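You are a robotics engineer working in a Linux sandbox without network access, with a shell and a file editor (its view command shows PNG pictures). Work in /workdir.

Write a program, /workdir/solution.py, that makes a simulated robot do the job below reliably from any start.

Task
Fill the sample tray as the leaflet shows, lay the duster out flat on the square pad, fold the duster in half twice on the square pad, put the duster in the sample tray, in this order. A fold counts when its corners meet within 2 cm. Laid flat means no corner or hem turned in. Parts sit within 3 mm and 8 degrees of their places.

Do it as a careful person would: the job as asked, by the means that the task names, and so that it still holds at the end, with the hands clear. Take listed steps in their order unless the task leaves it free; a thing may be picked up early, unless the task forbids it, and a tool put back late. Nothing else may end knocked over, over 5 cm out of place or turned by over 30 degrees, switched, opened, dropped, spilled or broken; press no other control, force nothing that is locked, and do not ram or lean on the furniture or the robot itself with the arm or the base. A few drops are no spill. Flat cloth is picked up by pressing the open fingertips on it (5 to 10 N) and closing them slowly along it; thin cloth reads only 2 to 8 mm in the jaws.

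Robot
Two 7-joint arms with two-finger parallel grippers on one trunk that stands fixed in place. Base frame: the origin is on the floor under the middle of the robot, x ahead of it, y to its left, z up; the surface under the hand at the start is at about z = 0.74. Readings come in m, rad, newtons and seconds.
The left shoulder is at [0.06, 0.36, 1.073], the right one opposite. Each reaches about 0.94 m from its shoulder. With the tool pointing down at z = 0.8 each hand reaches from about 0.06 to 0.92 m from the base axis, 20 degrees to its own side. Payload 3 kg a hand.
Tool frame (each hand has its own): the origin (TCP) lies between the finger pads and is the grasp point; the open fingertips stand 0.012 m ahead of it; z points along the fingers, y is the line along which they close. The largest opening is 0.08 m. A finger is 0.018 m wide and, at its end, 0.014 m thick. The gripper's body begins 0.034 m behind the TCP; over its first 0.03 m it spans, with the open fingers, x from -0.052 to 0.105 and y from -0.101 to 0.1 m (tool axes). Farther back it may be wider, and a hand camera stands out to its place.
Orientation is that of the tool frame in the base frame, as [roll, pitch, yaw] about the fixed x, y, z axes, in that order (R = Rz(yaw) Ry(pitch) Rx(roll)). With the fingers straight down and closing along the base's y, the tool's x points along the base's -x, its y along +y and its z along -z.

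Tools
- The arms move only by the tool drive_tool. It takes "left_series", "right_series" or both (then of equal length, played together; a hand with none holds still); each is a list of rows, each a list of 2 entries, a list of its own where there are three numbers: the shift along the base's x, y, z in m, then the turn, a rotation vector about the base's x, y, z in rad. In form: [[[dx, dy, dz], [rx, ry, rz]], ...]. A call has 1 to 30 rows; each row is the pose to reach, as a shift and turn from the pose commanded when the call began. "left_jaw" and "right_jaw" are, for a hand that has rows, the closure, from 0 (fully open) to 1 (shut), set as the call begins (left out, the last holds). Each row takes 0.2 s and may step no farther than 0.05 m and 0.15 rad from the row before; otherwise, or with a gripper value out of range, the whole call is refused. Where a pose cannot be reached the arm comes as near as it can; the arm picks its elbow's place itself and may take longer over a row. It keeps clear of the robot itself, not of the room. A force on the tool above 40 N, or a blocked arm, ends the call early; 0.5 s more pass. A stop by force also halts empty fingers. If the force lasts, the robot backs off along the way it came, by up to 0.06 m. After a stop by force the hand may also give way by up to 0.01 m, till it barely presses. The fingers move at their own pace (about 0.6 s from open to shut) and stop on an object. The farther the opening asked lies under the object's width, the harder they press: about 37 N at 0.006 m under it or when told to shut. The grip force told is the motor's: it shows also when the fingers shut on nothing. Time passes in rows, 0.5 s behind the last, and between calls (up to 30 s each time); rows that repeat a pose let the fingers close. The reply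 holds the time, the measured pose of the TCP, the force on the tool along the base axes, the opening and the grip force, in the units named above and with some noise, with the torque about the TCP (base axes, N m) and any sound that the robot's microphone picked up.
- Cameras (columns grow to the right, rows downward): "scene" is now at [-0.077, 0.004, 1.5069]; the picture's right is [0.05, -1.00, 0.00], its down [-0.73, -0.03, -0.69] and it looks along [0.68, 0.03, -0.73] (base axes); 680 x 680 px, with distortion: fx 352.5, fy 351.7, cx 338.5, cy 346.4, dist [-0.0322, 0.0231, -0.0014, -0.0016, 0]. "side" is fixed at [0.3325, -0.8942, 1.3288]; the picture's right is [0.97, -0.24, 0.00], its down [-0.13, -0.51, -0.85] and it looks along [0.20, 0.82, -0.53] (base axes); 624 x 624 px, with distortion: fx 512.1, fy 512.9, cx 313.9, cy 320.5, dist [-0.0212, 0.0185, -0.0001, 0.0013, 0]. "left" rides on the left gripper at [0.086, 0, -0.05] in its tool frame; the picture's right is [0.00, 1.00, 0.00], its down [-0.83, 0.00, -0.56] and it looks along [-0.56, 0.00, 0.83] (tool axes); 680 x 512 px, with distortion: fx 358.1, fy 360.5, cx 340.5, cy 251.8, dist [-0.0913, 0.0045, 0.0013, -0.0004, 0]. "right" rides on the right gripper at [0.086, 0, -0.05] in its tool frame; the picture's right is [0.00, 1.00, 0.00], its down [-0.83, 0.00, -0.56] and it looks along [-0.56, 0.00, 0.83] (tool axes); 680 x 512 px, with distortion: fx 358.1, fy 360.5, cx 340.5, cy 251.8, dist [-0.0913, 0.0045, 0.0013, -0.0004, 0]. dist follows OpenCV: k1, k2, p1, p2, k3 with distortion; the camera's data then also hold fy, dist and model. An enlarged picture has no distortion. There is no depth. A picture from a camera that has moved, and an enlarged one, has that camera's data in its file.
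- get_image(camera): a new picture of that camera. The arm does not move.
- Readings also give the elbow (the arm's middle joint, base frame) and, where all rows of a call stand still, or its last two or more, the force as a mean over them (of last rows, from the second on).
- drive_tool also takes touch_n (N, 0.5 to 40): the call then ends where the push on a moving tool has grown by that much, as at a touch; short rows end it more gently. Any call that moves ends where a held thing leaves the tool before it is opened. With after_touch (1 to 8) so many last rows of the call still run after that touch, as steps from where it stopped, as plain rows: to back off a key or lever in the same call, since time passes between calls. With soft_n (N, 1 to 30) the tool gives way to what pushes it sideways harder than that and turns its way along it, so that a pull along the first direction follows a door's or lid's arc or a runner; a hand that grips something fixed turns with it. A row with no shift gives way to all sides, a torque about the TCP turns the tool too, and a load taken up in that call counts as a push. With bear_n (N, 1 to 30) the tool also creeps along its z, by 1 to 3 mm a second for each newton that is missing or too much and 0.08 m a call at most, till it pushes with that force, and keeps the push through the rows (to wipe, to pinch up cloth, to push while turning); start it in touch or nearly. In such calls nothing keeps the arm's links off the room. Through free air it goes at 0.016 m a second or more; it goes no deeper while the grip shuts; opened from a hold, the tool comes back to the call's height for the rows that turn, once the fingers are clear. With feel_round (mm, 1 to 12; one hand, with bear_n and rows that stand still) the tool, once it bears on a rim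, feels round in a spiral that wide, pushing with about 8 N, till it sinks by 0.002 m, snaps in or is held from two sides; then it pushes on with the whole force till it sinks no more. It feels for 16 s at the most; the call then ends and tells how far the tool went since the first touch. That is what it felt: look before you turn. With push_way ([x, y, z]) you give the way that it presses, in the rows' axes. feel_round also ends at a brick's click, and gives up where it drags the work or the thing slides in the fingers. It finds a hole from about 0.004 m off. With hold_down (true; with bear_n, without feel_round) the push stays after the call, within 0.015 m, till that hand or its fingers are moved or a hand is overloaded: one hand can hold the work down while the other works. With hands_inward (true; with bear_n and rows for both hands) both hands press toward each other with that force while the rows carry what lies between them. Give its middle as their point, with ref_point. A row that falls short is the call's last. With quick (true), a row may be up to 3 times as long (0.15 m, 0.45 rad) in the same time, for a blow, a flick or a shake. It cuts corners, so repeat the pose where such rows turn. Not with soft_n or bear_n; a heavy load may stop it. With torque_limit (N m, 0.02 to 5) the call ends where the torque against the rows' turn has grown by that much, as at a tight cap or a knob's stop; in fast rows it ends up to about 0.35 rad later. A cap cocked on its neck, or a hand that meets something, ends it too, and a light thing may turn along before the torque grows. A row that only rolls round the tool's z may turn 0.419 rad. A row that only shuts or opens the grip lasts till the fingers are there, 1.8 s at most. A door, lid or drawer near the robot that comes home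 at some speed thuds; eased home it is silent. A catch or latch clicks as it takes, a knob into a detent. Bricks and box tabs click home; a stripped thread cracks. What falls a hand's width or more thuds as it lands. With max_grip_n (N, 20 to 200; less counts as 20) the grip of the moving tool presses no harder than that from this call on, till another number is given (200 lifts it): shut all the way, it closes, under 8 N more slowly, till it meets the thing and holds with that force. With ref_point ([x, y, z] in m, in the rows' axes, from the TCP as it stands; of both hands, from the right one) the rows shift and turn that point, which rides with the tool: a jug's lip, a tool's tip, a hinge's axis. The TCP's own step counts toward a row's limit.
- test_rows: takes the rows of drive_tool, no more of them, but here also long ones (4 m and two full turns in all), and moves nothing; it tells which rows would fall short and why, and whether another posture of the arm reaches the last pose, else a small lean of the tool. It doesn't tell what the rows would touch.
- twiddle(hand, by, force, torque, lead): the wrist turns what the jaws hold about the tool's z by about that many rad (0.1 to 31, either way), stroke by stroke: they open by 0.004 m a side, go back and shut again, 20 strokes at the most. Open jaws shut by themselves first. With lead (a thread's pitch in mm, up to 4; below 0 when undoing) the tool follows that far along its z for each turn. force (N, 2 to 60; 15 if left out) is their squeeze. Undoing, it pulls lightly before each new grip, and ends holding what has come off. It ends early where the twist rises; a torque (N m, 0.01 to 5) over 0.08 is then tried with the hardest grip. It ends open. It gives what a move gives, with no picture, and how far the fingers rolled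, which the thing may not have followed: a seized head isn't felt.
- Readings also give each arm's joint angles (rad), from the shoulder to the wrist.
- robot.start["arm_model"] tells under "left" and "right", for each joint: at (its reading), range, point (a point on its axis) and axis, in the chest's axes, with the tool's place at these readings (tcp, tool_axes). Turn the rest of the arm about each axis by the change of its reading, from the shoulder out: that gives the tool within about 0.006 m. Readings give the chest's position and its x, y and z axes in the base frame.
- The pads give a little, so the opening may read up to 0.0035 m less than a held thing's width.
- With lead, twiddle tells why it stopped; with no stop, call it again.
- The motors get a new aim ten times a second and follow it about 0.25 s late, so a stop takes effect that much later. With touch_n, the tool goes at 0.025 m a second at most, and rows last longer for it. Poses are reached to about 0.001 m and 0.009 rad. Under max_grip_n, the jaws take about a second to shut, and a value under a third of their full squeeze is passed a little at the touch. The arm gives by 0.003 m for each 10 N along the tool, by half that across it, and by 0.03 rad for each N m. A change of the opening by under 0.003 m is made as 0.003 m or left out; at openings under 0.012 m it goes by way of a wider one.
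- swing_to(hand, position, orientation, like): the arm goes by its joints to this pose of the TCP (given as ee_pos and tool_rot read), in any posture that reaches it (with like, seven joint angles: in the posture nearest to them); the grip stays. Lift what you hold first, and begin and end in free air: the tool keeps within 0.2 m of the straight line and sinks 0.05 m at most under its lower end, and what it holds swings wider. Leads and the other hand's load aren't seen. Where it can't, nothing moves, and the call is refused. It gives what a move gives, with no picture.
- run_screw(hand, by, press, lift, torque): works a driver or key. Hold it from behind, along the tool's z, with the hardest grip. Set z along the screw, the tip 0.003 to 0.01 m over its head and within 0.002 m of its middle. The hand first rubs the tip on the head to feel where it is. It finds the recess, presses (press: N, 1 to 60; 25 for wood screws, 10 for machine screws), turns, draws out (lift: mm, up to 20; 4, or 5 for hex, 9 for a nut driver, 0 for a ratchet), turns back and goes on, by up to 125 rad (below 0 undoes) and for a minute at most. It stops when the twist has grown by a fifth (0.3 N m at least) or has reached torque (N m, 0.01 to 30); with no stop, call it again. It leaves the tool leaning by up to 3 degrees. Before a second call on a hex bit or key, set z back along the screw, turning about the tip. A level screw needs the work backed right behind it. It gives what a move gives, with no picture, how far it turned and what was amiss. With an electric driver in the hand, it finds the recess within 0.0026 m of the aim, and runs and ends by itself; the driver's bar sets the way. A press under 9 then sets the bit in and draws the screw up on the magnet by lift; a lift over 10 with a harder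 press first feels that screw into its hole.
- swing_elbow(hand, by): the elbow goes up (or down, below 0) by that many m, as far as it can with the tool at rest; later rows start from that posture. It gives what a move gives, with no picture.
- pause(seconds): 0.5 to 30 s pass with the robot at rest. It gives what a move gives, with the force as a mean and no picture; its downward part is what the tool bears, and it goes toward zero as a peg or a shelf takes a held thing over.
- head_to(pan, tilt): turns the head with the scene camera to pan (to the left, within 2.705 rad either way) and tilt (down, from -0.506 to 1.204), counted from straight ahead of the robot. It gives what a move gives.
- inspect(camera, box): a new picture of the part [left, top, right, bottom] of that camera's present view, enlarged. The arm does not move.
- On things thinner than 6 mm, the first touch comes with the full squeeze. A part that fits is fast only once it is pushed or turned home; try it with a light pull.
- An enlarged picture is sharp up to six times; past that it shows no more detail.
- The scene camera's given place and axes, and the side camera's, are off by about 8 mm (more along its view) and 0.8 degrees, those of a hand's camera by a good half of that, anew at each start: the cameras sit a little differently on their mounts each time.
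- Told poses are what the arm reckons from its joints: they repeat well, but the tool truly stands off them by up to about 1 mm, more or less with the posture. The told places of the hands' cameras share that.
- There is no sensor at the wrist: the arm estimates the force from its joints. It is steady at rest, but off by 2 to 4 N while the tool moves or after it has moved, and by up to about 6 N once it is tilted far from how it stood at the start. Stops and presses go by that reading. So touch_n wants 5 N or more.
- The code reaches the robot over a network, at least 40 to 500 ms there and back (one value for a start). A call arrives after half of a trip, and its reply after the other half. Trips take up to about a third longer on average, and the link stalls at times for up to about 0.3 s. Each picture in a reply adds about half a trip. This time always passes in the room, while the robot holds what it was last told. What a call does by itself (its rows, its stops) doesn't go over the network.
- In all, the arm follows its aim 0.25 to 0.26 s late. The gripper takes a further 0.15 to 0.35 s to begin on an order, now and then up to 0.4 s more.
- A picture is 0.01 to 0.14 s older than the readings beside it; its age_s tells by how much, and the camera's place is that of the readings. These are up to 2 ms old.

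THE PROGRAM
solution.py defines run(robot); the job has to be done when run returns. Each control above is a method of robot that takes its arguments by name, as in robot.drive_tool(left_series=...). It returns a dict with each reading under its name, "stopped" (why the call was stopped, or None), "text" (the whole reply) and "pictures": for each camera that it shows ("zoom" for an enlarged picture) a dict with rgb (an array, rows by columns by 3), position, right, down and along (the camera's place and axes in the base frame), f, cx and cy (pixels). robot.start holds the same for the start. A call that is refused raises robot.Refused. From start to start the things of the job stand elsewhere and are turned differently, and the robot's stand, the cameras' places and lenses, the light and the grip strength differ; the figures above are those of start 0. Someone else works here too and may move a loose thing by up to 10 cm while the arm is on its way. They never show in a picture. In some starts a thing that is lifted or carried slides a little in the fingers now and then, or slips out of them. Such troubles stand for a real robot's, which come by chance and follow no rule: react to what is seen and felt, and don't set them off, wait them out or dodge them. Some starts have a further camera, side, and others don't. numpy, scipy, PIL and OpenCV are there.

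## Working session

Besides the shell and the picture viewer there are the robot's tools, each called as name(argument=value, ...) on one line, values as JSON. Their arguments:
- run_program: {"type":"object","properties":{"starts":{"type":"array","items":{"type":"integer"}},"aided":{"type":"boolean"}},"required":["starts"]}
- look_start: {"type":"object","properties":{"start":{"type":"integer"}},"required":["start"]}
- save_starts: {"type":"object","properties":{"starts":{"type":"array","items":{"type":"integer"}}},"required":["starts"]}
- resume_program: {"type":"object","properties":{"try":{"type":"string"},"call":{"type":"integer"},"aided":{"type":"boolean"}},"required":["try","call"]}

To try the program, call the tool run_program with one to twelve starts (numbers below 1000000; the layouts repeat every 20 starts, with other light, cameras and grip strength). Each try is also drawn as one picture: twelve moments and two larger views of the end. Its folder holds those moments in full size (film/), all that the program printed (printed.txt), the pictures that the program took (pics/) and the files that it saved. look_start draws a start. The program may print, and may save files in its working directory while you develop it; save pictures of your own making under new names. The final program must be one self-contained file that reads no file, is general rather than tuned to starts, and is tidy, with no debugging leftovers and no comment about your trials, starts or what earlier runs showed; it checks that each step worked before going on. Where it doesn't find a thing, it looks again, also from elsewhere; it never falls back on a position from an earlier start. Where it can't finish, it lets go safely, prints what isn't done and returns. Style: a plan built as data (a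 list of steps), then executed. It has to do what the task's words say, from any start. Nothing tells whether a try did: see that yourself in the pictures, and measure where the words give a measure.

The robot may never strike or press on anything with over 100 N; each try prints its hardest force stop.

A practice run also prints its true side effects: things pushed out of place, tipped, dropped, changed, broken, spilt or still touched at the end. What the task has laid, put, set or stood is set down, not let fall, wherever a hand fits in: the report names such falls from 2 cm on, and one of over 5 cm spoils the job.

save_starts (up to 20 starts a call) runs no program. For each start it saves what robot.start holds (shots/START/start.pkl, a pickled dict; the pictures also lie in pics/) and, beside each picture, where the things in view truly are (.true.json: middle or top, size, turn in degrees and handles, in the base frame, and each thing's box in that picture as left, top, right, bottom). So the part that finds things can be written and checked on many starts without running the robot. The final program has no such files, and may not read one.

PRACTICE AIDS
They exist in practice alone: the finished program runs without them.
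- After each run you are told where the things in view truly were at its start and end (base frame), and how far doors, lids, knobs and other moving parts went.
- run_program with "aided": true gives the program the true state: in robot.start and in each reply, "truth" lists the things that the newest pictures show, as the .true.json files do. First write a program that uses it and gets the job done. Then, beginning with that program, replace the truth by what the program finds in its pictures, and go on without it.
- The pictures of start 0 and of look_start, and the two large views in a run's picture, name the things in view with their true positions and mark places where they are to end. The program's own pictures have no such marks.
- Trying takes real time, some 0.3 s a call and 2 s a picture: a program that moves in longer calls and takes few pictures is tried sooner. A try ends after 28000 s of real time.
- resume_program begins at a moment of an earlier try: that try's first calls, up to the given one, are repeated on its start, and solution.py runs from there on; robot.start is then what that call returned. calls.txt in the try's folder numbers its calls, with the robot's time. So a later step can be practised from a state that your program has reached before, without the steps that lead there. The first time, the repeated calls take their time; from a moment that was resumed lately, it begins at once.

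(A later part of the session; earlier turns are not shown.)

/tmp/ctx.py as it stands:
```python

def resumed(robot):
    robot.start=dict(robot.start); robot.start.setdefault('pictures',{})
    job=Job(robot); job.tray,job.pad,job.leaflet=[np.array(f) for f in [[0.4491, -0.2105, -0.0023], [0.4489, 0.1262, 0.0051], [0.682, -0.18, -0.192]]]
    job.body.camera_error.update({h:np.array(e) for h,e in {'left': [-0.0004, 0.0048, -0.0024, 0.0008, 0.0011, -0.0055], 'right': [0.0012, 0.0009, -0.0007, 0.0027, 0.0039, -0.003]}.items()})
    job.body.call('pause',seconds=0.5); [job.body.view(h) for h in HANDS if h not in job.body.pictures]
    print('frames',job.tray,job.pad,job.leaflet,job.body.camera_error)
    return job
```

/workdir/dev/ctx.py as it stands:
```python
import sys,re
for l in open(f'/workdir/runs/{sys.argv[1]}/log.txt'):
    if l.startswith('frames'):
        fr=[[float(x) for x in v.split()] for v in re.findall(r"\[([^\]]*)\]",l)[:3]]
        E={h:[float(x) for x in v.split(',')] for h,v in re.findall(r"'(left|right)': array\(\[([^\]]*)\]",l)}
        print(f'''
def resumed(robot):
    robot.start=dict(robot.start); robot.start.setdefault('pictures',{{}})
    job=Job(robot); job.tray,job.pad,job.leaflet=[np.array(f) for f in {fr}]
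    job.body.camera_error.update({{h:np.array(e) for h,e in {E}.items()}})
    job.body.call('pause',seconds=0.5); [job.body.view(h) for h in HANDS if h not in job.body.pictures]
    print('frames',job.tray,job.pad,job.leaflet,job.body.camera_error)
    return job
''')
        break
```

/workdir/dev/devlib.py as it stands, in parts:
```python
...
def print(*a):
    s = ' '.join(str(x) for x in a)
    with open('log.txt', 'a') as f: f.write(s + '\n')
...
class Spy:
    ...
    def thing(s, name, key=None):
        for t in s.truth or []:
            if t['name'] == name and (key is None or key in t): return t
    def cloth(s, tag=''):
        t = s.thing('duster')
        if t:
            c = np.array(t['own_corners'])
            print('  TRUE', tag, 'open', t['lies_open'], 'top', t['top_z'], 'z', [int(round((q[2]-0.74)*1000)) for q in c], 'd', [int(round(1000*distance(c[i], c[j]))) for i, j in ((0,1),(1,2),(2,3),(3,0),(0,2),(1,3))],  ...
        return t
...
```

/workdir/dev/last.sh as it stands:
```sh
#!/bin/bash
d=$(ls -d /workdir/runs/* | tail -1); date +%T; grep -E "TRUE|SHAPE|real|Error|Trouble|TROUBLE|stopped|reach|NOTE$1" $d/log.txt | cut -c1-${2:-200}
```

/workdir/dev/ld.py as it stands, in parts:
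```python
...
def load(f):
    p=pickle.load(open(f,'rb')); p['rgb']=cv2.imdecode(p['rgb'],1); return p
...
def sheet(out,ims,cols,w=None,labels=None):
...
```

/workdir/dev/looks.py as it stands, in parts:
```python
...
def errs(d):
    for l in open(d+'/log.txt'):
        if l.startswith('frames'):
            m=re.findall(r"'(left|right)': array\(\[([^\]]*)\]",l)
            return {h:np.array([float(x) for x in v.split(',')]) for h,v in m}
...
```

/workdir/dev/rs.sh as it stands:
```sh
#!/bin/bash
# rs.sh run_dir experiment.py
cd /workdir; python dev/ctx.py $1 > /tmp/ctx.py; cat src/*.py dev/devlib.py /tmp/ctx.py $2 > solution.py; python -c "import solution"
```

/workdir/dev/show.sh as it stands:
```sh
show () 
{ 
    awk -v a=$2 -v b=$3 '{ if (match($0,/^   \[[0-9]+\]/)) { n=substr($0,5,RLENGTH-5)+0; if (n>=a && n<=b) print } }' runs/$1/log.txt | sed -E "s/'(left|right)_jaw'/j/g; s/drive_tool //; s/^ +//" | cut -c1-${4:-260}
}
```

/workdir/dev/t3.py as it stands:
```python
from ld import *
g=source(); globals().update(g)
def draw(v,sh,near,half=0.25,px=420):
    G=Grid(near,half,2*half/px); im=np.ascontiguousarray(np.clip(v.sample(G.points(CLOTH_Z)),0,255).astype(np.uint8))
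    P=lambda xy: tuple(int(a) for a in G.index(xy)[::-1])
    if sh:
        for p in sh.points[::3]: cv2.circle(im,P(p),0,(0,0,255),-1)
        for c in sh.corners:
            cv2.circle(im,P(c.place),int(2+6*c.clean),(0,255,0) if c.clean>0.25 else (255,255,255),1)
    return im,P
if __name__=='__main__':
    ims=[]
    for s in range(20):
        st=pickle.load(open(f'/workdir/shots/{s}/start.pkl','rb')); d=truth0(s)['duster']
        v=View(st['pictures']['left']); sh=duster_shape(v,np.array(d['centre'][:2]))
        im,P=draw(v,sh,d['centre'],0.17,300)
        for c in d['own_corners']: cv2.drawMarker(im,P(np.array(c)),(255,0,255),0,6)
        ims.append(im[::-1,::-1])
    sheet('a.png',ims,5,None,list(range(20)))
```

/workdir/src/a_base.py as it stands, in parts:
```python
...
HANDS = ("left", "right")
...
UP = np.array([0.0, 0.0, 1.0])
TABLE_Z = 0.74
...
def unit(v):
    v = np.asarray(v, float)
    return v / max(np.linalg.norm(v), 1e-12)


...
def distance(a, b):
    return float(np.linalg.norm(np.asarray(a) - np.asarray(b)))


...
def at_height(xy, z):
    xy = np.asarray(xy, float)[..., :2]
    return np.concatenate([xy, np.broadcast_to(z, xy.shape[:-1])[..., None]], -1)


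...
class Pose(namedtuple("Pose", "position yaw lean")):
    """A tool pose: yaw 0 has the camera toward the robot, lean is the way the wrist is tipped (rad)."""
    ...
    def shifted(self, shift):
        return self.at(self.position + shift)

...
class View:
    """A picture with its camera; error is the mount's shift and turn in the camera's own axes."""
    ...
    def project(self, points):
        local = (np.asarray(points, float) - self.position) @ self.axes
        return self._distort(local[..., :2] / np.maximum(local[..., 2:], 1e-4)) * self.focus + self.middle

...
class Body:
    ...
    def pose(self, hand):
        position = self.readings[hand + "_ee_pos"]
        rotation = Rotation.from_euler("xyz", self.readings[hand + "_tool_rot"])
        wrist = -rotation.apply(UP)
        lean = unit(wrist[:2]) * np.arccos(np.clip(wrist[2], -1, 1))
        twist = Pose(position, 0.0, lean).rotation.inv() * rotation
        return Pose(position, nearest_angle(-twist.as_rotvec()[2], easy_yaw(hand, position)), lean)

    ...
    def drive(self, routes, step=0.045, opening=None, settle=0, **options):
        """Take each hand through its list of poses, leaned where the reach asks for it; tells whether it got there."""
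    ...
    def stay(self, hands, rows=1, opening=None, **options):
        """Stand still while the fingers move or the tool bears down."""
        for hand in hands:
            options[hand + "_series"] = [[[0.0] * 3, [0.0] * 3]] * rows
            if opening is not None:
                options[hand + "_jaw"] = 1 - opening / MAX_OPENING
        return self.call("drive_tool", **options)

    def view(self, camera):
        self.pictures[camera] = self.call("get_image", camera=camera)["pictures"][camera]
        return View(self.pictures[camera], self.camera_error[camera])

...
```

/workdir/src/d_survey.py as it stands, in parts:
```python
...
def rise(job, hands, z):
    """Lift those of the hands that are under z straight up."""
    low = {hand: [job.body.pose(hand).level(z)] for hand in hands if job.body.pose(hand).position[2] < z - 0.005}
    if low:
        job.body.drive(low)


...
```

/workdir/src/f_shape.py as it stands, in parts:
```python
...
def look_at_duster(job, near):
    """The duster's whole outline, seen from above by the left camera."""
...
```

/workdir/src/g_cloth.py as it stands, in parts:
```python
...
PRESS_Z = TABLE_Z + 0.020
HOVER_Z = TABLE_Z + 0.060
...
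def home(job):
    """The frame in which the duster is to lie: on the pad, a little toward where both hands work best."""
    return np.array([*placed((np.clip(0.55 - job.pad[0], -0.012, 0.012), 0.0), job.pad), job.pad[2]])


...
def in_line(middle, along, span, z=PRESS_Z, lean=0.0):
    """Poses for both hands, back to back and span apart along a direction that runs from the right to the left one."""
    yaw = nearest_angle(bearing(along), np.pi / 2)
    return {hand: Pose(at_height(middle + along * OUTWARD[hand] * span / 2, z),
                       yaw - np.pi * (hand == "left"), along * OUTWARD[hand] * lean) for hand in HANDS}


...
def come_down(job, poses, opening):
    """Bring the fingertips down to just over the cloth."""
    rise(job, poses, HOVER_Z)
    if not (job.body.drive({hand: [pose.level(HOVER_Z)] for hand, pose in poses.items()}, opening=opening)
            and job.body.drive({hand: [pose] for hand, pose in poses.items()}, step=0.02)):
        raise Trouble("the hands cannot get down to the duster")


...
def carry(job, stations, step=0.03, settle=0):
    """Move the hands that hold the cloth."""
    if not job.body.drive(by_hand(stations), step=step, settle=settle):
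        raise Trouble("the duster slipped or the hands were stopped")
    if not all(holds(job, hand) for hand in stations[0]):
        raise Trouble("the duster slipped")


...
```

```bash
cd /workdir; dev/last.sh "|bear_n" 230 | sed -E "s/'(left|right)_jaw'/j/g; s/drive_tool //; s/^ +//; s/\[\[.*//"
```

```text
21:16:41
SHAPE [4] t=220 0.959 size [261 267] sides [260 259 261 256] clean [0.7, 0.7, 0.9, 1.0] [ 0.46   0.134 -0.023]
TRUE  open 0.98 top 0.752 z [11, 12, 3, 3] d [262, 254, 259, 263, 369, 366] 
[7] t=225.9 {'bear_n': 8} Lx7 [0.4624, 0.2387, 0.7553] F[-1.2, 0.2, 4.0] o=0.0498/0.5 Rx7 [0.4589, 0.0308, 0.7554] F[-2.1, -4.2, 8.7] o=0.0498/0.6
[8] t=232.0 {'bear_n': 8, 'max_grip_n': 40, j: 1.0, j: 1.0} Lx3 [0.4621, 0.2385, 0.7551] F[-5.0, 0.8, 18.7] o=0.0023/6.8 Rx3 [0.4584, 0.0313, 0.7555] F[-4.0, -2.2, 6.7] o=0.0029/4.9
TRUE pinched open 0.85 top 0.772 z [11, 12, 3, 3] d [263, 210, 257, 235, 345, 340] 
TRUE hang open 0.09 top 0.914 z [42, 49, 45, 23] d [263, 9, 240, 27, 258, 245] 
TRUE down open 0.47 top 0.773 z [14, 17, 11, 11] d [262, 13, 257, 22, 272, 247] 
SHAPE [19] t=247 0.503 size [137 276] sides [119 266 115 273] clean [0.3, 0.9, 0.9, 0.0] [0.485 0.124 0.051]
TRUE  open 0.51 top 0.757 z [14, 17, 12, 11] d [262, 12, 257, 22, 272, 247] 
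[22] t=253.7 {'bear_n': 8} Lx7 [0.4847, 0.124, 0.7557] F[-2.1, 0.4, 8.8] o=0.0501/0.5
[23] t=259.8 {'bear_n': 8, 'max_grip_n': 40, j: 1.0} Lx3 [0.4856, 0.1246, 0.7558] F[-0.6, 1.6, 8.3] o=0.0032/11.7
TRUE pinched open 0.43 top 0.777 z [14, 14, 12, 12] d [216, 17, 224, 15, 232, 208] 
TRUE hang open 0.08 top 0.915 z [43, 49, 38, 46] d [44, 13, 35, 5, 39, 40] 
TRUE down open 0.24 top 0.776 z [18, 3, 3, 15] d [56, 52, 12, 8, 16, 52] 
SHAPE [34] t=274 0.245 size [135 148] sides [122 124 128 152] clean [0.4, 0.4, 0.9, 0.6] [0.461 0.071 0.036]
TRUE  open 0.25 top 0.777 z [18, 3, 3, 15] d [57, 52, 12, 8, 16, 52] 
real 185.18983817100525
```

```bash
cd /workdir/dev; cat > seq.py <<'EOF'
import sys,os
from looks import *
# seq.py RUN|- cols px [cond] [half]: top-down maps for hand cameras, crops around the duster for the scene camera
d=sorted(glob.glob('/workdir/runs/*'))[-1] if sys.argv[1]=='-' else '/workdir/runs/'+sys.argv[1]
E=errs(d); cols=int(sys.argv[2]); px=int(sys.argv[3]); cond=sys.argv[4] if len(sys.argv)>4 else 'n>3'; half=float(sys.argv[5]) if len(sys.argv)>5 else 0.18
ims=[];lb=[]
for f in sorted(glob.glob(d+'/p[0-9]*.pkl')):
    n=int(f[-7:-4]); p=load(f); cam=p['cam']
    if not eval(cond): continue
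    t=thing(p,'duster'); c=np.array(t['centre']) if t else None
    if cam in E and c is not None and abs(p['along'][2])>0.8:
        v=View(p,E[cam]); im,P=draw(v,None,c[:2],half,px)
        for q in t['own_corners']: cv2.drawMarker(im,P(np.array(q)),(255,0,255),0,6)
        im=im[::-1,::-1]
    else: im=cv2.resize(p['rgb'],(px+1,px+1),interpolation=cv2.INTER_AREA) if p['f']>600 or c is None else cv2.getRectSubPix(cv2.resize(p['rgb'],None,fx=px/200,fy=px/200),(px+1,px+1),tuple(float(a) for a in View(p).project(c)*px/200))
    ims.append(im); lb.append(f"{n}{cam[0]}")
sheet('a.png',ims,cols,None,lb)
EOF
python seq.py - 5 320
```

```text
(no output)
```

View /workdir/view/a.png

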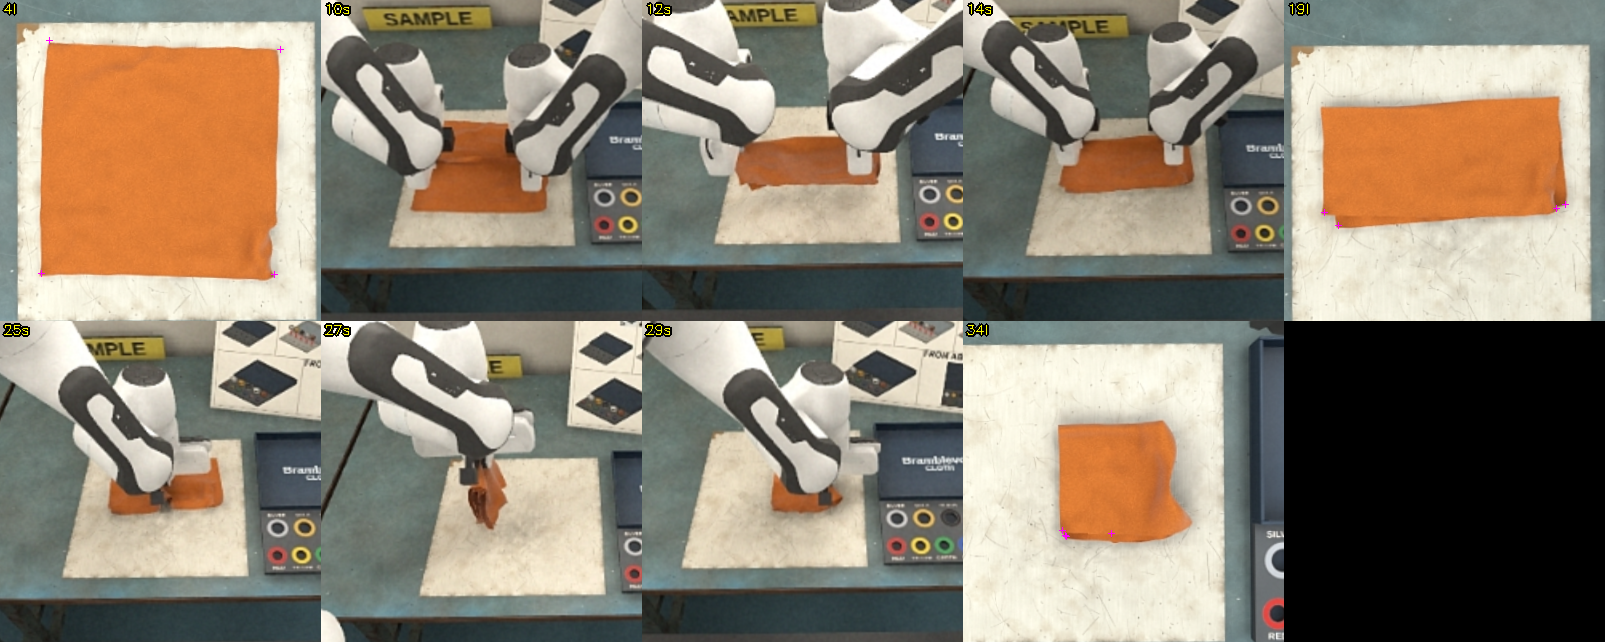

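```bash
cd /workdir; cat > dev/x.py <<'EOF'
def ridge(job, poses, opening, force, **kw):
    b=job.body
    come_down(job, poses, opening)
    b.stay(poses, 7, bear_n=force)
    b.stay(poses, 3, opening=0.0, bear_n=force, **kw)
    b.drive({hand: [b.pose(hand).shifted(UP * 0.012)] for hand in poses}, step=0.006, opening=0.0)
LAND=((-0.165,0.135,0),(-0.15,0.122,0),(-0.09,0.108,0.1),(-0.052,0.088,0.2),(-0.025,0.06,0.3),(-0.008,0.036,0.35),(0,0.026,0.35))
def tip(st,lean): return {h:Pose(p.position,p.yaw,p.lean+lean) for h,p in st.items()}
def sweep(job,hands,way):
    b=job.body
    b.stay(hands,2,opening=0.02)
    P={h:b.pose(h) for h in hands}
    b.drive({h:[Pose(at_height(p.position[:2]+way*0.012,TABLE_Z+0.027),p.yaw),Pose(at_height(p.position[:2]+way*0.025,TABLE_Z+0.027),p.yaw)] for h,p in P.items()},step=0.01)
    b.stay(hands,6,bear_n=6)
    rise(job,hands,HOVER_Z)
@dev
def run(robot):
    job=resumed(robot); b=job.body
    sh=look_at_duster(job, job.pad[:2])
    t=[c.place for c in sh.tips]; right,left=(t[0]+t[1])/2,(t[2]+t[3])/2
    along=unit(left-right); span=distance(left,right)-0.044; mid=(left+right)/2
    ridge(job,in_line(mid,along,span),0.04,8)
    robot.cloth('pinched')
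    h=home(job)[:2]; end=h+X*0.075
    carry(job,[in_line(mid,along,span,TABLE_Z+0.14),in_line(end-X*0.165,Y,span,TABLE_Z+0.15)],step=0.03,settle=1)
    b.view('scene'); robot.cloth('hang')
    carry(job,[tip(in_line(end+X*dx,Y,span,TABLE_Z+dz),X*l) for dx,dz,l in LAND],step=0.02)
    sweep(job,HANDS,X)
    sh=look_at_duster(job, job.pad[:2])
    ridge(job,{'left':Pose(at_height(sh.frame,PRESS_Z+0.002),sh.frame[2])},0.04,9)
    robot.cloth('pinched'); end=h-Y*0.1
    carry(job,[{'left':Pose(at_height(p,TABLE_Z+0.15),sh.frame[2])} for p in (sh.frame[:2],end+Y*0.165)],step=0.03,settle=1)
    b.view('scene'); robot.cloth('hang')
    carry(job,[{'left':Pose(at_height(end-Y*dy,TABLE_Z+dz),0,-Y*l)} for dy,dz,l in LAND],step=0.02)
    b.view('scene'); robot.cloth('down')
    sweep(job,['left'],-Y)
    sh=look_at_duster(job, job.pad[:2])
EOF
dev/rs.sh 029_start10 dev/x.py; cat > dev/l.sh <<'EOF'
#!/bin/bash
# l.sh [regex] [dir]: compact log
d=${2:-$(ls -d /workdir/runs/* | tail -1)}; grep -E "TRUE|SHAPE|STEP|DO |real|Error|Trouble|TROUBLE|stopped|NOTE$1" $d/log.txt | sed -E "s/'(left|right)_jaw'/j/g; s/drive_tool //; s/^ +//; s/\[\[.*//; s/\(the readings.*//" | cut -c1-${W:-220}
EOF
chmod +x dev/l.sh
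```

```text
(no output)
```

resume_program(try="029_start10", call=115, aided=true)

```text
start 10: the program ran to its end; ended at 281 s after 35 calls; force stops 0; side effects: none; picture: runs/031_start10/film.png
truly, at the start (base frame, m): gold sample reflector middle [0.471, -0.571, 0.754], turned 68.0 degrees; white sample reflector middle [0.452, -0.386, 0.754], turned -6.0 degrees; silver sample reflector middle [0.486, -0.483, 0.754], turned -15.0 degrees; brown sample reflector middle [0.573, -0.569, 0.754], turned -80.0 degrees; black sample reflector middle [0.526, -0.41, 0.754], turned 75.0 degrees; blue sample lens middle [0.393, -0.5, 0.751], turned -168.0 degrees; pink sample lens middle [0.712, -0.486, 0.751], turned -154.0 degrees; red sample lens middle [0.284, -0.575, 0.751], turned 152.0 degrees; purple sample lens middle [0.621, -0.484, 0.751], turned -177.0 degrees; yellow sample lens middle [0.309, -0.458, 0.751], turned -21.0 degrees; green sample lens middle [0.378, -0.438, 0.751], turned 17.0 degrees; duster middle [0.503, 0.403, 0.757], its own corners [[0.461, 0.494, 0.741], [0.445, 0.395, 0.741], [0.584, 0.317, 0.741], [0.595, 0.478, 0.741]], 35% lying open; square pad top [0.45, 0.125, 0.742], turned -90.0 degrees; sample tray top [0.517, -0.21, 0.745], turned -90.0 degrees; sample tray middle [0.45, -0.21, 0.754], turned -90.0 degrees; sample tray leaflet middle [0.782, -0.198, 0.873], turned -101.0 degrees
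truly, at the end (base frame, m): gold sample reflector middle [0.471, -0.571, 0.754], turned 68.0 degrees; white sample reflector middle [0.452, -0.386, 0.754], turned -6.0 degrees; silver sample reflector middle [0.486, -0.483, 0.754], turned -15.0 degrees; brown sample reflector middle [0.573, -0.569, 0.754], turned -80.0 degrees; black sample reflector middle [0.526, -0.41, 0.754], turned 75.0 degrees; blue sample lens middle [0.393, -0.5, 0.751], turned -168.0 degrees; red sample lens middle [0.284, -0.575, 0.751], turned 152.0 degrees; purple sample lens middle [0.621, -0.484, 0.751], turned -177.0 degrees; yellow sample lens middle [0.309, -0.458, 0.751], turned -21.0 degrees; green sample lens middle [0.378, -0.438, 0.751], turned 17.0 degrees; duster middle [0.462, 0.104, 0.755], its own corners [[0.392, 0.142, 0.764], [0.414, 0.142, 0.745], [0.48, 0.06, 0.743], [0.477, 0.216, 0.754]], 29% lying open; square pad top [0.45, 0.125, 0.742], turned -90.0 degrees; sample tray top [0.517, -0.21, 0.745], turned -90.0 degrees; sample tray middle [0.45, -0.21, 0.754], turned -90.0 degrees; sample tray leaflet middle [0.782, -0.198, 0.873], turned -101.0 degrees
```

```bash
cd /workdir; dev/l.sh "|bear_n.*jaw"; cd dev; python seq.py - 6 270
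```

```text
SHAPE [4] t=220 0.959 size [261 267] sides [260 258 261 257] clean [0.8, 0.8, 0.9, 1.0] [ 0.46   0.134 -0.021]
TRUE  open 0.98 top 0.752 z [11, 12, 3, 3] d [262, 254, 259, 263, 369, 366] 
[8] t=233.2 {'bear_n': 8, j: 1.0, j: 1.0} Lx3 [0.4622, 0.2419, 0.7554] F[-0.8, -0.4, 1.5] o=0.0025/4.7 Rx3 [0.4577, 0.0297, 0.7557] F[-3.7, -2.0, 10.9] o=0.0025/6.9
TRUE pinched open 0.89 top 0.764 z [12, 12, 3, 3] d [263, 230, 260, 234, 352, 348] 
TRUE hang open 0.09 top 0.889 z [18, 24, 19, 19] d [263, 10, 252, 8, 257, 258] 
SHAPE [19] t=250 0.500 size [135 268] sides [130 267 133 265] clean [0.7, 0.9, 1.0, 0.9] [ 0.475  0.125 -0.005]
TRUE  open 0.5 top 0.758 z [15, 18, 10, 9] d [261, 9, 260, 7, 262, 259] 
[23] t=263.1 {'bear_n': 9, j: 1.0} Lx3 [0.4762, 0.1249, 0.7556] F[-0.9, -0.5, 7.7] o=0.0023/8.9
TRUE pinched open 0.47 top 0.77 z [15, 14, 10, 10] d [239, 8, 251, 8, 246, 244] 
TRUE hang open 0.22 top 0.888 z [13, 26, 12, 14] d [71, 111, 169, 38, 164, 96] 
TRUE down open 0.28 top 0.778 z [27, 5, 3, 13] d [32, 105, 156, 112, 124, 97] 
SHAPE [35] t=281 0.288 size [185 158] sides [188  97 111 134] clean [0.8, 0.0, 0.8, 0.2] [0.457 0.104 0.657]
TRUE  open 0.29 top 0.777 z [24, 5, 3, 14] d [29, 105, 156, 113, 122, 98] 
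real 193.55725979804993
```

View /workdir/view/a.png

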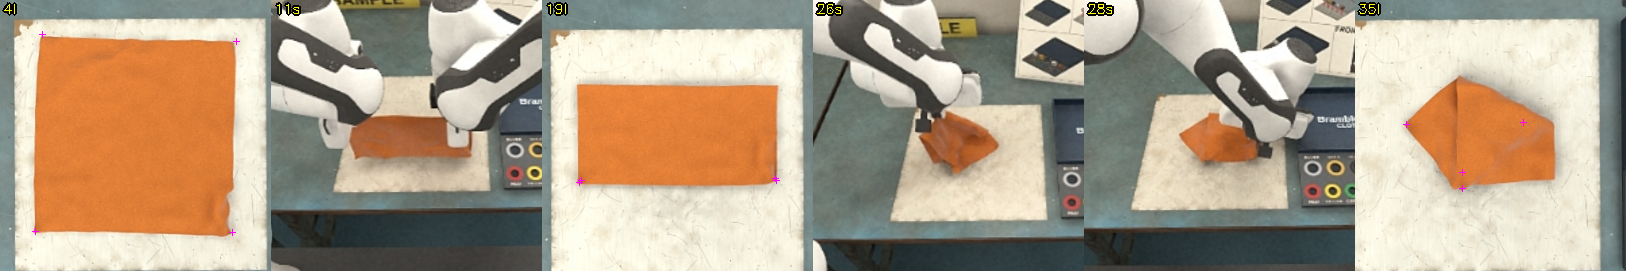

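```bash
cd /workdir; . dev/show.sh; show 030_start10 7 9 200; show 030_start10 22 26 200; show 031_start10 7 10 200; show 031_start10 22 25 200
```

```text
[7] t=225.9 {'bear_n': 8} Lx7 [0.4624, 0.2387, 0.7553] F[-1.2, 0.2, 4.0] o=0.0498/0.5 Rx7 [0.4589, 0.0308, 0.7554] F[-2.1, -4.2, 8.7] o=0.0498/0.6
[8] t=232.0 {'bear_n': 8, 'max_grip_n': 40, j: 1.0, j: 1.0} Lx3 [0.4621, 0.2385, 0.7551] F[-5.0, 0.8, 18.7] o=0.0023/6.8 Rx3 [0.4584, 0.0313, 0.7555] F[-4.0, -2.2, 6.7] o=0.0029/4.9
[9] t=233.7 {j: 1.0, j: 1.0} Lx3 [0.4621, 0.2387, 0.7654] F[-0.7, -0.1, -1.1] o=0.0023/6.6 Rx3 [0.4578, 0.0306, 0.7633] F[-0.6, -1.3, -1.4] o=0.0022/43.0
[22] t=253.7 {'bear_n': 8} Lx7 [0.4847, 0.124, 0.7557] F[-2.1, 0.4, 8.8] o=0.0501/0.5
[23] t=259.8 {'bear_n': 8, 'max_grip_n': 40, j: 1.0} Lx3 [0.4856, 0.1246, 0.7558] F[-0.6, 1.6, 8.3] o=0.0032/11.7
[24] t=261.0 {j: 1.0} Lx3 [0.4848, 0.1239, 0.765] F[-1.2, -1.1, -0.6] o=0.0032/11.8
[25] t=261.0 get_image {'camera': 'scene'}
[26] t=264.4 {} Lx13 [0.4611, 0.1767, 0.905] F[-0.9, -1.7, 0.6] o=0.0032/11.3
[7] t=227.1 {'bear_n': 8} Lx7 [0.4621, 0.2422, 0.7552] F[0.5, 0.1, 2.0] o=0.0398/0.0 Rx7 [0.4575, 0.0286, 0.7558] F[-1.7, -1.4, 6.6] o=0.0398/0.0
[8] t=233.2 {'bear_n': 8, j: 1.0, j: 1.0} Lx3 [0.4622, 0.2419, 0.7554] F[-0.8, -0.4, 1.5] o=0.0025/4.7 Rx3 [0.4577, 0.0297, 0.7557] F[-3.7, -2.0, 10.9] o=0.0025/6.9
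[9] t=234.4 {j: 1.0, j: 1.0} Lx3 [0.4617, 0.2422, 0.7647] F[-0.9, -1.4, -0.1] o=0.0025/5.8 Rx3 [0.4567, 0.0278, 0.7633] F[-1.6, -0.4, -0.9] o=0.0023/6.3
[10] t=237.0 {} Lx9 [0.371, 0.2337, 0.8903] F[-0.2, -1.1, -0.4] o=0.0025/5.1 Rx9 [0.3712, 0.0196, 0.8905] F[-1.8, -0.3, 0.1] o=0.0023/6.5
[22] t=257.0 {'bear_n': 9} Lx7 [0.4755, 0.1249, 0.7556] F[-3.7, 1.6, 10.4] o=0.0399/0.1
[23] t=263.1 {'bear_n': 9, j: 1.0} Lx3 [0.4762, 0.1249, 0.7556] F[-0.9, -0.5, 7.7] o=0.0023/8.9
[24] t=264.3 {j: 1.0} Lx3 [0.4747, 0.1255, 0.7647] F[-0.5, 0.1, -1.0] o=0.0023/9.3
[25] t=266.8 {} Lx9 [0.4614, 0.1911, 0.8896] F[-0.8, -1.7, 0.5] o=0.0023/8.7
```

```bash
cd /workdir; wc -l runs/031_start10/calls.txt; sed -n '113,140p' runs/031_start10/calls.txt | cut -c1-110; head -3 runs/031_start10/printed.txt
```

```text
150 runs/031_start10/calls.txt
113 215.1 s drive_tool
114 217.2 s drive_tool
115 217.3 s get_image
116 218.5 s pause
117 218.7 s get_image
118 219.6 s drive_tool
119 219.7 s get_image
120 223.1 s drive_tool
121 225.1 s drive_tool
122 227.1 s drive_tool
123 233.2 s drive_tool
124 234.4 s drive_tool
125 237.0 s drive_tool
126 237.2 s get_image
127 240.9 s drive_tool
128 242.4 s drive_tool
129 244.0 s drive_tool
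130 245.8 s drive_tool
131 246.8 s drive_tool
132 247.7 s drive_tool
133 250.1 s drive_tool
134 250.3 s get_image
135 253.9 s drive_tool
136 255.0 s drive_tool
137 257.0 s drive_tool
138 263.1 s drive_tool
139 264.3 s drive_tool
140 266.8 s drive_tool
```

```bash
cd /workdir; cat >> dev/devlib.py <<'EOF'

def variant(options):
    for i in range(99):
        try: os.mkdir(f'/tmp/var/{i}'); break
        except FileExistsError: pass
    print('NOTE variant', i, options[i % len(options)], os.getcwd(), time.strftime('%T')); return options[i % len(options)]
EOF
cat > dev/xlib.py <<'EOF'
def ridge(job, poses, opening, force, rows=3, **kw):
    b=job.body
    come_down(job, poses, opening)
    b.stay(poses, 7, bear_n=force)
    b.stay(poses, rows, opening=0.0, bear_n=force, **kw)
    b.drive({hand: [b.pose(hand).shifted(UP * 0.012)] for hand in poses}, step=0.006, opening=0.0)
LAND=((-0.165,0.135,0),(-0.15,0.122,0),(-0.09,0.108,0.1),(-0.052,0.088,0.2),(-0.025,0.06,0.3),(-0.008,0.036,0.35),(0,0.026,0.35))
def tip(st,lean): return {h:Pose(p.position,p.yaw,p.lean+lean) for h,p in st.items()}
def sweep(job,hands,way):
    b=job.body
    b.stay(hands,2,opening=0.02)
    P={h:b.pose(h) for h in hands}
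    b.drive({h:[Pose(at_height(p.position[:2]+way*0.012,TABLE_Z+0.027),p.yaw),Pose(at_height(p.position[:2]+way*0.025,TABLE_Z+0.027),p.yaw)] for h,p in P.items()},step=0.01)
    b.stay(hands,6,bear_n=6)
    rise(job,hands,HOVER_Z)
EOF
cat > dev/x.py <<'EOF'
@dev
def run(robot):
    job=resumed(robot); b=job.body
    op,F,dx=variant([(0.07,10,0),(0.056,14,0),(0.066,10,-0.025)])
    sh=look_at_duster(job, job.pad[:2]); h=home(job)[:2]
    c=sh.frame[:2]+X*dx
    ridge(job,{'left':Pose(at_height(c,PRESS_Z+0.002),sh.frame[2])},op,F)
    robot.cloth('pinched'); end=h-Y*0.1
    carry(job,[{'left':Pose(at_height(p,TABLE_Z+0.15),sh.frame[2])} for p in (c,end+Y*0.165)],step=0.03,settle=1)
    b.view('scene'); robot.cloth('hang')
    carry(job,[{'left':Pose(at_height(end-Y*dy,TABLE_Z+dz),0,-Y*l)} for dy,dz,l in LAND],step=0.02)
    robot.cloth('down')
    sweep(job,['left'],-Y)
    sh=look_at_duster(job, job.pad[:2])
EOF
cat > dev/rs.sh <<'EOF'
#!/bin/bash
# rs.sh run_dir experiment.py
cd /workdir; rm -rf /tmp/var; mkdir -p /tmp/var; chmod 777 /tmp/var; python dev/ctx.py $1 > /tmp/ctx.py; cat src/*.py dev/devlib.py dev/xlib.py /tmp/ctx.py $2 > solution.py; python -c "import solution"; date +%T
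EOF
dev/rs.sh 029_start10 dev/x.py
```

```text
21:28:50
```

resume_program(try="031_start10", call=134, aided=true)

```text
start 10: the program ran to its end; ended at 283 s after 19 calls; force stops 0; side effects: none; picture: runs/032_start10/film.png
truly, at the start (base frame, m): gold sample reflector middle [0.471, -0.571, 0.754], turned 68.0 degrees; white sample reflector middle [0.452, -0.386, 0.754], turned -6.0 degrees; silver sample reflector middle [0.486, -0.483, 0.754], turned -15.0 degrees; brown sample reflector middle [0.573, -0.569, 0.754], turned -80.0 degrees; black sample reflector middle [0.526, -0.41, 0.754], turned 75.0 degrees; blue sample lens middle [0.393, -0.5, 0.751], turned -168.0 degrees; pink sample lens middle [0.712, -0.486, 0.751], turned -154.0 degrees; red sample lens middle [0.284, -0.575, 0.751], turned 152.0 degrees; purple sample lens middle [0.621, -0.484, 0.751], turned -177.0 degrees; yellow sample lens middle [0.309, -0.458, 0.751], turned -21.0 degrees; green sample lens middle [0.378, -0.438, 0.751], turned 17.0 degrees; duster middle [0.503, 0.403, 0.757], its own corners [[0.461, 0.494, 0.741], [0.445, 0.395, 0.741], [0.584, 0.317, 0.741], [0.595, 0.478, 0.741]], 35% lying open; square pad top [0.45, 0.125, 0.742], turned -90.0 degrees; sample tray top [0.517, -0.21, 0.745], turned -90.0 degrees; sample tray middle [0.45, -0.21, 0.754], turned -90.0 degrees; sample tray leaflet middle [0.782, -0.198, 0.873], turned -101.0 degrees
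truly, at the end (base frame, m): gold sample reflector middle [0.471, -0.571, 0.754], turned 68.0 degrees; white sample reflector middle [0.452, -0.386, 0.754], turned -6.0 degrees; silver sample reflector middle [0.486, -0.483, 0.754], turned -15.0 degrees; brown sample reflector middle [0.573, -0.569, 0.754], turned -80.0 degrees; black sample reflector middle [0.526, -0.41, 0.754], turned 75.0 degrees; blue sample lens middle [0.393, -0.5, 0.751], turned -168.0 degrees; red sample lens middle [0.284, -0.575, 0.751], turned 152.0 degrees; purple sample lens middle [0.621, -0.484, 0.751], turned -177.0 degrees; yellow sample lens middle [0.309, -0.458, 0.751], turned -21.0 degrees; green sample lens middle [0.378, -0.438, 0.751], turned 17.0 degrees; duster middle [0.463, 0.061, 0.749], its own corners [[0.403, 0.12, 0.769], [0.406, 0.112, 0.75], [0.4, 0.116, 0.745], [0.419, 0.13, 0.767]], 26% lying open; square pad top [0.45, 0.125, 0.742], turned -90.0 degrees; sample tray top [0.517, -0.21, 0.745], turned -90.0 degrees; sample tray middle [0.45, -0.21, 0.754], turned -90.0 degrees; sample tray leaflet middle [0.782, -0.198, 0.873], turned -101.0 degrees
```

resume_program(try="031_start10", call=134, aided=true)

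```text
start 10: the program ran to its end; ended at 280 s after 19 calls; force stops 0; side effects: none; picture: runs/033_start10/film.png
truly, at the start (base frame, m): gold sample reflector middle [0.471, -0.571, 0.754], turned 68.0 degrees; white sample reflector middle [0.452, -0.386, 0.754], turned -6.0 degrees; silver sample reflector middle [0.486, -0.483, 0.754], turned -15.0 degrees; brown sample reflector middle [0.573, -0.569, 0.754], turned -80.0 degrees; black sample reflector middle [0.526, -0.41, 0.754], turned 75.0 degrees; blue sample lens middle [0.393, -0.5, 0.751], turned -168.0 degrees; pink sample lens middle [0.712, -0.486, 0.751], turned -154.0 degrees; red sample lens middle [0.284, -0.575, 0.751], turned 152.0 degrees; purple sample lens middle [0.621, -0.484, 0.751], turned -177.0 degrees; yellow sample lens middle [0.309, -0.458, 0.751], turned -21.0 degrees; green sample lens middle [0.378, -0.438, 0.751], turned 17.0 degrees; duster middle [0.503, 0.403, 0.757], its own corners [[0.461, 0.494, 0.741], [0.445, 0.395, 0.741], [0.584, 0.317, 0.741], [0.595, 0.478, 0.741]], 35% lying open; square pad top [0.45, 0.125, 0.742], turned -90.0 degrees; sample tray top [0.517, -0.21, 0.745], turned -90.0 degrees; sample tray middle [0.45, -0.21, 0.754], turned -90.0 degrees; sample tray leaflet middle [0.782, -0.198, 0.873], turned -101.0 degrees
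truly, at the end (base frame, m): gold sample reflector middle [0.471, -0.571, 0.754], turned 68.0 degrees; white sample reflector middle [0.452, -0.386, 0.754], turned -6.0 degrees; silver sample reflector middle [0.486, -0.483, 0.754], turned -15.0 degrees; brown sample reflector middle [0.573, -0.569, 0.754], turned -80.0 degrees; black sample reflector middle [0.526, -0.41, 0.754], turned 75.0 degrees; blue sample lens middle [0.393, -0.5, 0.751], turned -168.0 degrees; red sample lens middle [0.284, -0.575, 0.751], turned 152.0 degrees; purple sample lens middle [0.621, -0.484, 0.751], turned -177.0 degrees; yellow sample lens middle [0.309, -0.458, 0.751], turned -21.0 degrees; green sample lens middle [0.378, -0.438, 0.751], turned 17.0 degrees; duster middle [0.46, 0.076, 0.747], its own corners [[0.402, 0.139, 0.765], [0.396, 0.127, 0.743], [0.396, 0.139, 0.743], [0.409, 0.146, 0.76]], 27% lying open; square pad top [0.45, 0.125, 0.742], turned -90.0 degrees; sample tray top [0.517, -0.21, 0.745], turned -90.0 degrees; sample tray middle [0.45, -0.21, 0.754], turned -90.0 degrees; sample tray leaflet middle [0.782, -0.198, 0.873], turned -101.0 degrees
```

resume_program(try="031_start10", call=134, aided=true)

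```text
start 10: the program ran to its end; ended at 283 s after 19 calls; force stops 0; side effects: none; picture: runs/034_start10/film.png
truly, at the start (base frame, m): gold sample reflector middle [0.471, -0.571, 0.754], turned 68.0 degrees; white sample reflector middle [0.452, -0.386, 0.754], turned -6.0 degrees; silver sample reflector middle [0.486, -0.483, 0.754], turned -15.0 degrees; brown sample reflector middle [0.573, -0.569, 0.754], turned -80.0 degrees; black sample reflector middle [0.526, -0.41, 0.754], turned 75.0 degrees; blue sample lens middle [0.393, -0.5, 0.751], turned -168.0 degrees; pink sample lens middle [0.712, -0.486, 0.751], turned -154.0 degrees; red sample lens middle [0.284, -0.575, 0.751], turned 152.0 degrees; purple sample lens middle [0.621, -0.484, 0.751], turned -177.0 degrees; yellow sample lens middle [0.309, -0.458, 0.751], turned -21.0 degrees; green sample lens middle [0.378, -0.438, 0.751], turned 17.0 degrees; duster middle [0.503, 0.403, 0.757], its own corners [[0.461, 0.494, 0.741], [0.445, 0.395, 0.741], [0.584, 0.317, 0.741], [0.595, 0.478, 0.741]], 35% lying open; square pad top [0.45, 0.125, 0.742], turned -90.0 degrees; sample tray top [0.517, -0.21, 0.745], turned -90.0 degrees; sample tray middle [0.45, -0.21, 0.754], turned -90.0 degrees; sample tray leaflet middle [0.782, -0.198, 0.873], turned -101.0 degrees
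truly, at the end (base frame, m): gold sample reflector middle [0.471, -0.571, 0.754], turned 68.0 degrees; white sample reflector middle [0.452, -0.386, 0.754], turned -6.0 degrees; silver sample reflector middle [0.486, -0.483, 0.754], turned -15.0 degrees; brown sample reflector middle [0.573, -0.569, 0.754], turned -80.0 degrees; black sample reflector middle [0.526, -0.41, 0.754], turned 75.0 degrees; blue sample lens middle [0.393, -0.5, 0.751], turned -168.0 degrees; red sample lens middle [0.284, -0.575, 0.751], turned 152.0 degrees; purple sample lens middle [0.621, -0.484, 0.751], turned -177.0 degrees; yellow sample lens middle [0.309, -0.458, 0.751], turned -21.0 degrees; green sample lens middle [0.378, -0.438, 0.751], turned 17.0 degrees; duster middle [0.477, 0.076, 0.747], its own corners [[0.408, 0.12, 0.766], [0.416, 0.12, 0.743], [0.409, 0.132, 0.75], [0.415, 0.131, 0.766]], 26% lying open; square pad top [0.45, 0.125, 0.742], turned -90.0 degrees; sample tray top [0.517, -0.21, 0.745], turned -90.0 degrees; sample tray middle [0.45, -0.21, 0.754], turned -90.0 degrees; sample tray leaflet middle [0.782, -0.198, 0.873], turned -101.0 degrees
```

```bash
cd /workdir; for d in $(ls -d runs/* | tail -3); do dev/l.sh "|bear_n.*jaw|Error" $d; done
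```

```text
NOTE variant 0 (0.07, 10, 0) /workdir/runs/032_start10 21:30:28
SHAPE [4] t=252 0.497 size [134 267] sides [130 267 133 265] clean [0.7, 0.9, 0.9, 0.9] [ 0.475  0.126 -0.005]
TRUE  open 0.5 top 0.758 z [15, 18, 10, 9] d [261, 9, 260, 7, 262, 259] 
[8] t=265.6 {'bear_n': 10, j: 1.0} Lx3 [0.476, 0.1257, 0.7556] F[-3.3, -1.5, 10.7] o=0.004/13.6
TRUE pinched open 0.37 top 0.787 z [15, 18, 10, 9] d [195, 9, 196, 6, 196, 195] 
TRUE hang open 0.08 top 0.91 z [34, 39, 40, 29] d [54, 6, 41, 18, 48, 46] 
TRUE down open 0.22 top 0.796 z [29, 9, 3, 23] d [27, 8, 36, 20, 30, 33] 
SHAPE [19] t=283 0.258 size [140 139] sides [133 125 142 119] clean [0.9, 0.7, 0.5, 0.0] [ 0.464  0.063 -0.017]
TRUE  open 0.26 top 0.772 z [29, 10, 5, 27] d [21, 9, 32, 19, 25, 28] 
real 83.0248510837555
NOTE variant 1 (0.056, 14, 0) /workdir/runs/033_start10 21:32:24
SHAPE [4] t=252 0.498 size [134 267] sides [130 267 133 265] clean [0.7, 0.9, 0.9, 0.9] [ 0.475  0.126 -0.005]
TRUE  open 0.5 top 0.758 z [15, 18, 10, 9] d [261, 9, 260, 7, 262, 259] 
[8] t=262.1 {'bear_n': 14, j: 1.0} Lx3 [0.4766, 0.1254, 0.7555] F[-3.0, -0.3, 15.3] o=0.0029/33.4
TRUE pinched open 0.43 top 0.774 z [16, 14, 11, 10] d [217, 9, 229, 8, 225, 221] 
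TRUE hang open 0.09 top 0.899 z [26, 30, 23, 18] d [38, 8, 33, 12, 38, 34] 
TRUE down open 0.25 top 0.774 z [25, 3, 3, 20] d [26, 12, 22, 10, 23, 28] 
SHAPE [19] t=280 0.263 size [137 142] sides [133 128 132 132] clean [0.9, 0.8, 0.8, 0.3] [ 0.461  0.078 -0.014]
TRUE  open 0.27 top 0.765 z [25, 3, 3, 20] d [26, 12, 23, 11, 23, 29] 
real 76.77418398857117
NOTE variant 2 (0.066, 10, -0.025) /workdir/runs/034_start10 21:34:14
SHAPE [4] t=252 0.498 size [134 267] sides [130 267 133 265] clean [0.7, 0.9, 0.9, 0.9] [ 0.475  0.126 -0.005]
TRUE  open 0.5 top 0.758 z [15, 18, 10, 9] d [261, 9, 260, 7, 262, 259] 
[8] t=265.5 {'bear_n': 10, j: 1.0} Lx3 [0.4506, 0.1258, 0.7556] F[-2.3, -1.0, 10.2] o=0.0087/8.0
TRUE pinched open 0.41 top 0.777 z [16, 19, 10, 10] d [205, 9, 206, 6, 205, 206] 
TRUE hang open 0.09 top 0.903 z [42, 34, 37, 33] d [35, 10, 32, 11, 33, 31] 
TRUE down open 0.24 top 0.779 z [26, 3, 11, 27] d [24, 15, 17, 13, 19, 26] 
SHAPE [19] t=283 0.251 size [134 139] sides [134 124 130 137] clean [0.9, 0.9, 0.8, 0.5] [0.479 0.076 0.157]
TRUE  open 0.26 top 0.767 z [26, 3, 10, 26] d [24, 16, 17, 13, 20, 26] 
real 76.0189208984375
```

```bash
cd /workdir/dev; cat > ends.py <<'EOF'
import sys,os
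from looks import *
# ends.py px half run:n ...   (n = -1 for the last picture)
px=int(sys.argv[1]); half=float(sys.argv[2]); ims=[];lb=[]
for a in sys.argv[4:]:
    r,n=a.split(':'); d=glob.glob('/workdir/runs/'+r+'*')[0]; E=errs(d)
    f=sorted(glob.glob(d+'/p[0-9]*.pkl'))[int(n)] if int(n)<0 else f'{d}/p{int(n):03d}.pkl'
    p=load(f); t=thing(p,'duster'); c=np.array(t['centre'])
    if p['cam'] in E:
        im,P=draw(View(p,E[p['cam']]),None,c[:2],half,px)
        for q in t['own_corners']: cv2.drawMarker(im,P(np.array(q)),(255,0,255),0,6)
        im=im[::-1,::-1]
    else: im=cv2.getRectSubPix(cv2.resize(p['rgb'],None,fx=px/200,fy=px/200),(px+1,px+1),tuple(float(a) for a in View(p).project(c)*px/200))
    ims.append(im); lb.append(a+'/'+f[-7:-4])
sheet('a.png',ims,int(sys.argv[3]),None,lb)
EOF
python ends.py 300 0.11 3 032:-1 033:-1 034:-1
```

```text
(no output)
```

View /workdir/view/a.png

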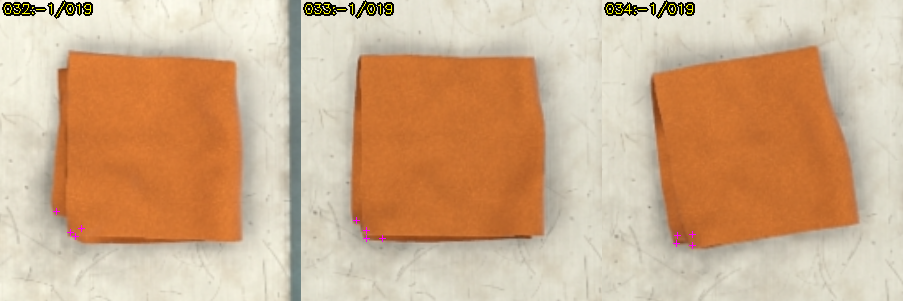

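```bash
cd /workdir/dev; python looks.py 029 16 200 11 7 2>&1 | tail -3; python - <<'EOF'
from PIL import Image
im=Image.open('/workdir/view/a.png'); w,h=im.size; o=Image.new('RGB',(w//2,h*2)); r=h//2
for k in range(2):
    for j in range(2): o.paste(im.crop((j*w//2,k*r,(j+1)*w//2,(k+1)*r)),(0,(2*k+j)*r))
o.save('/workdir/view/a.png')
EOF
```

```text
(no output)
```

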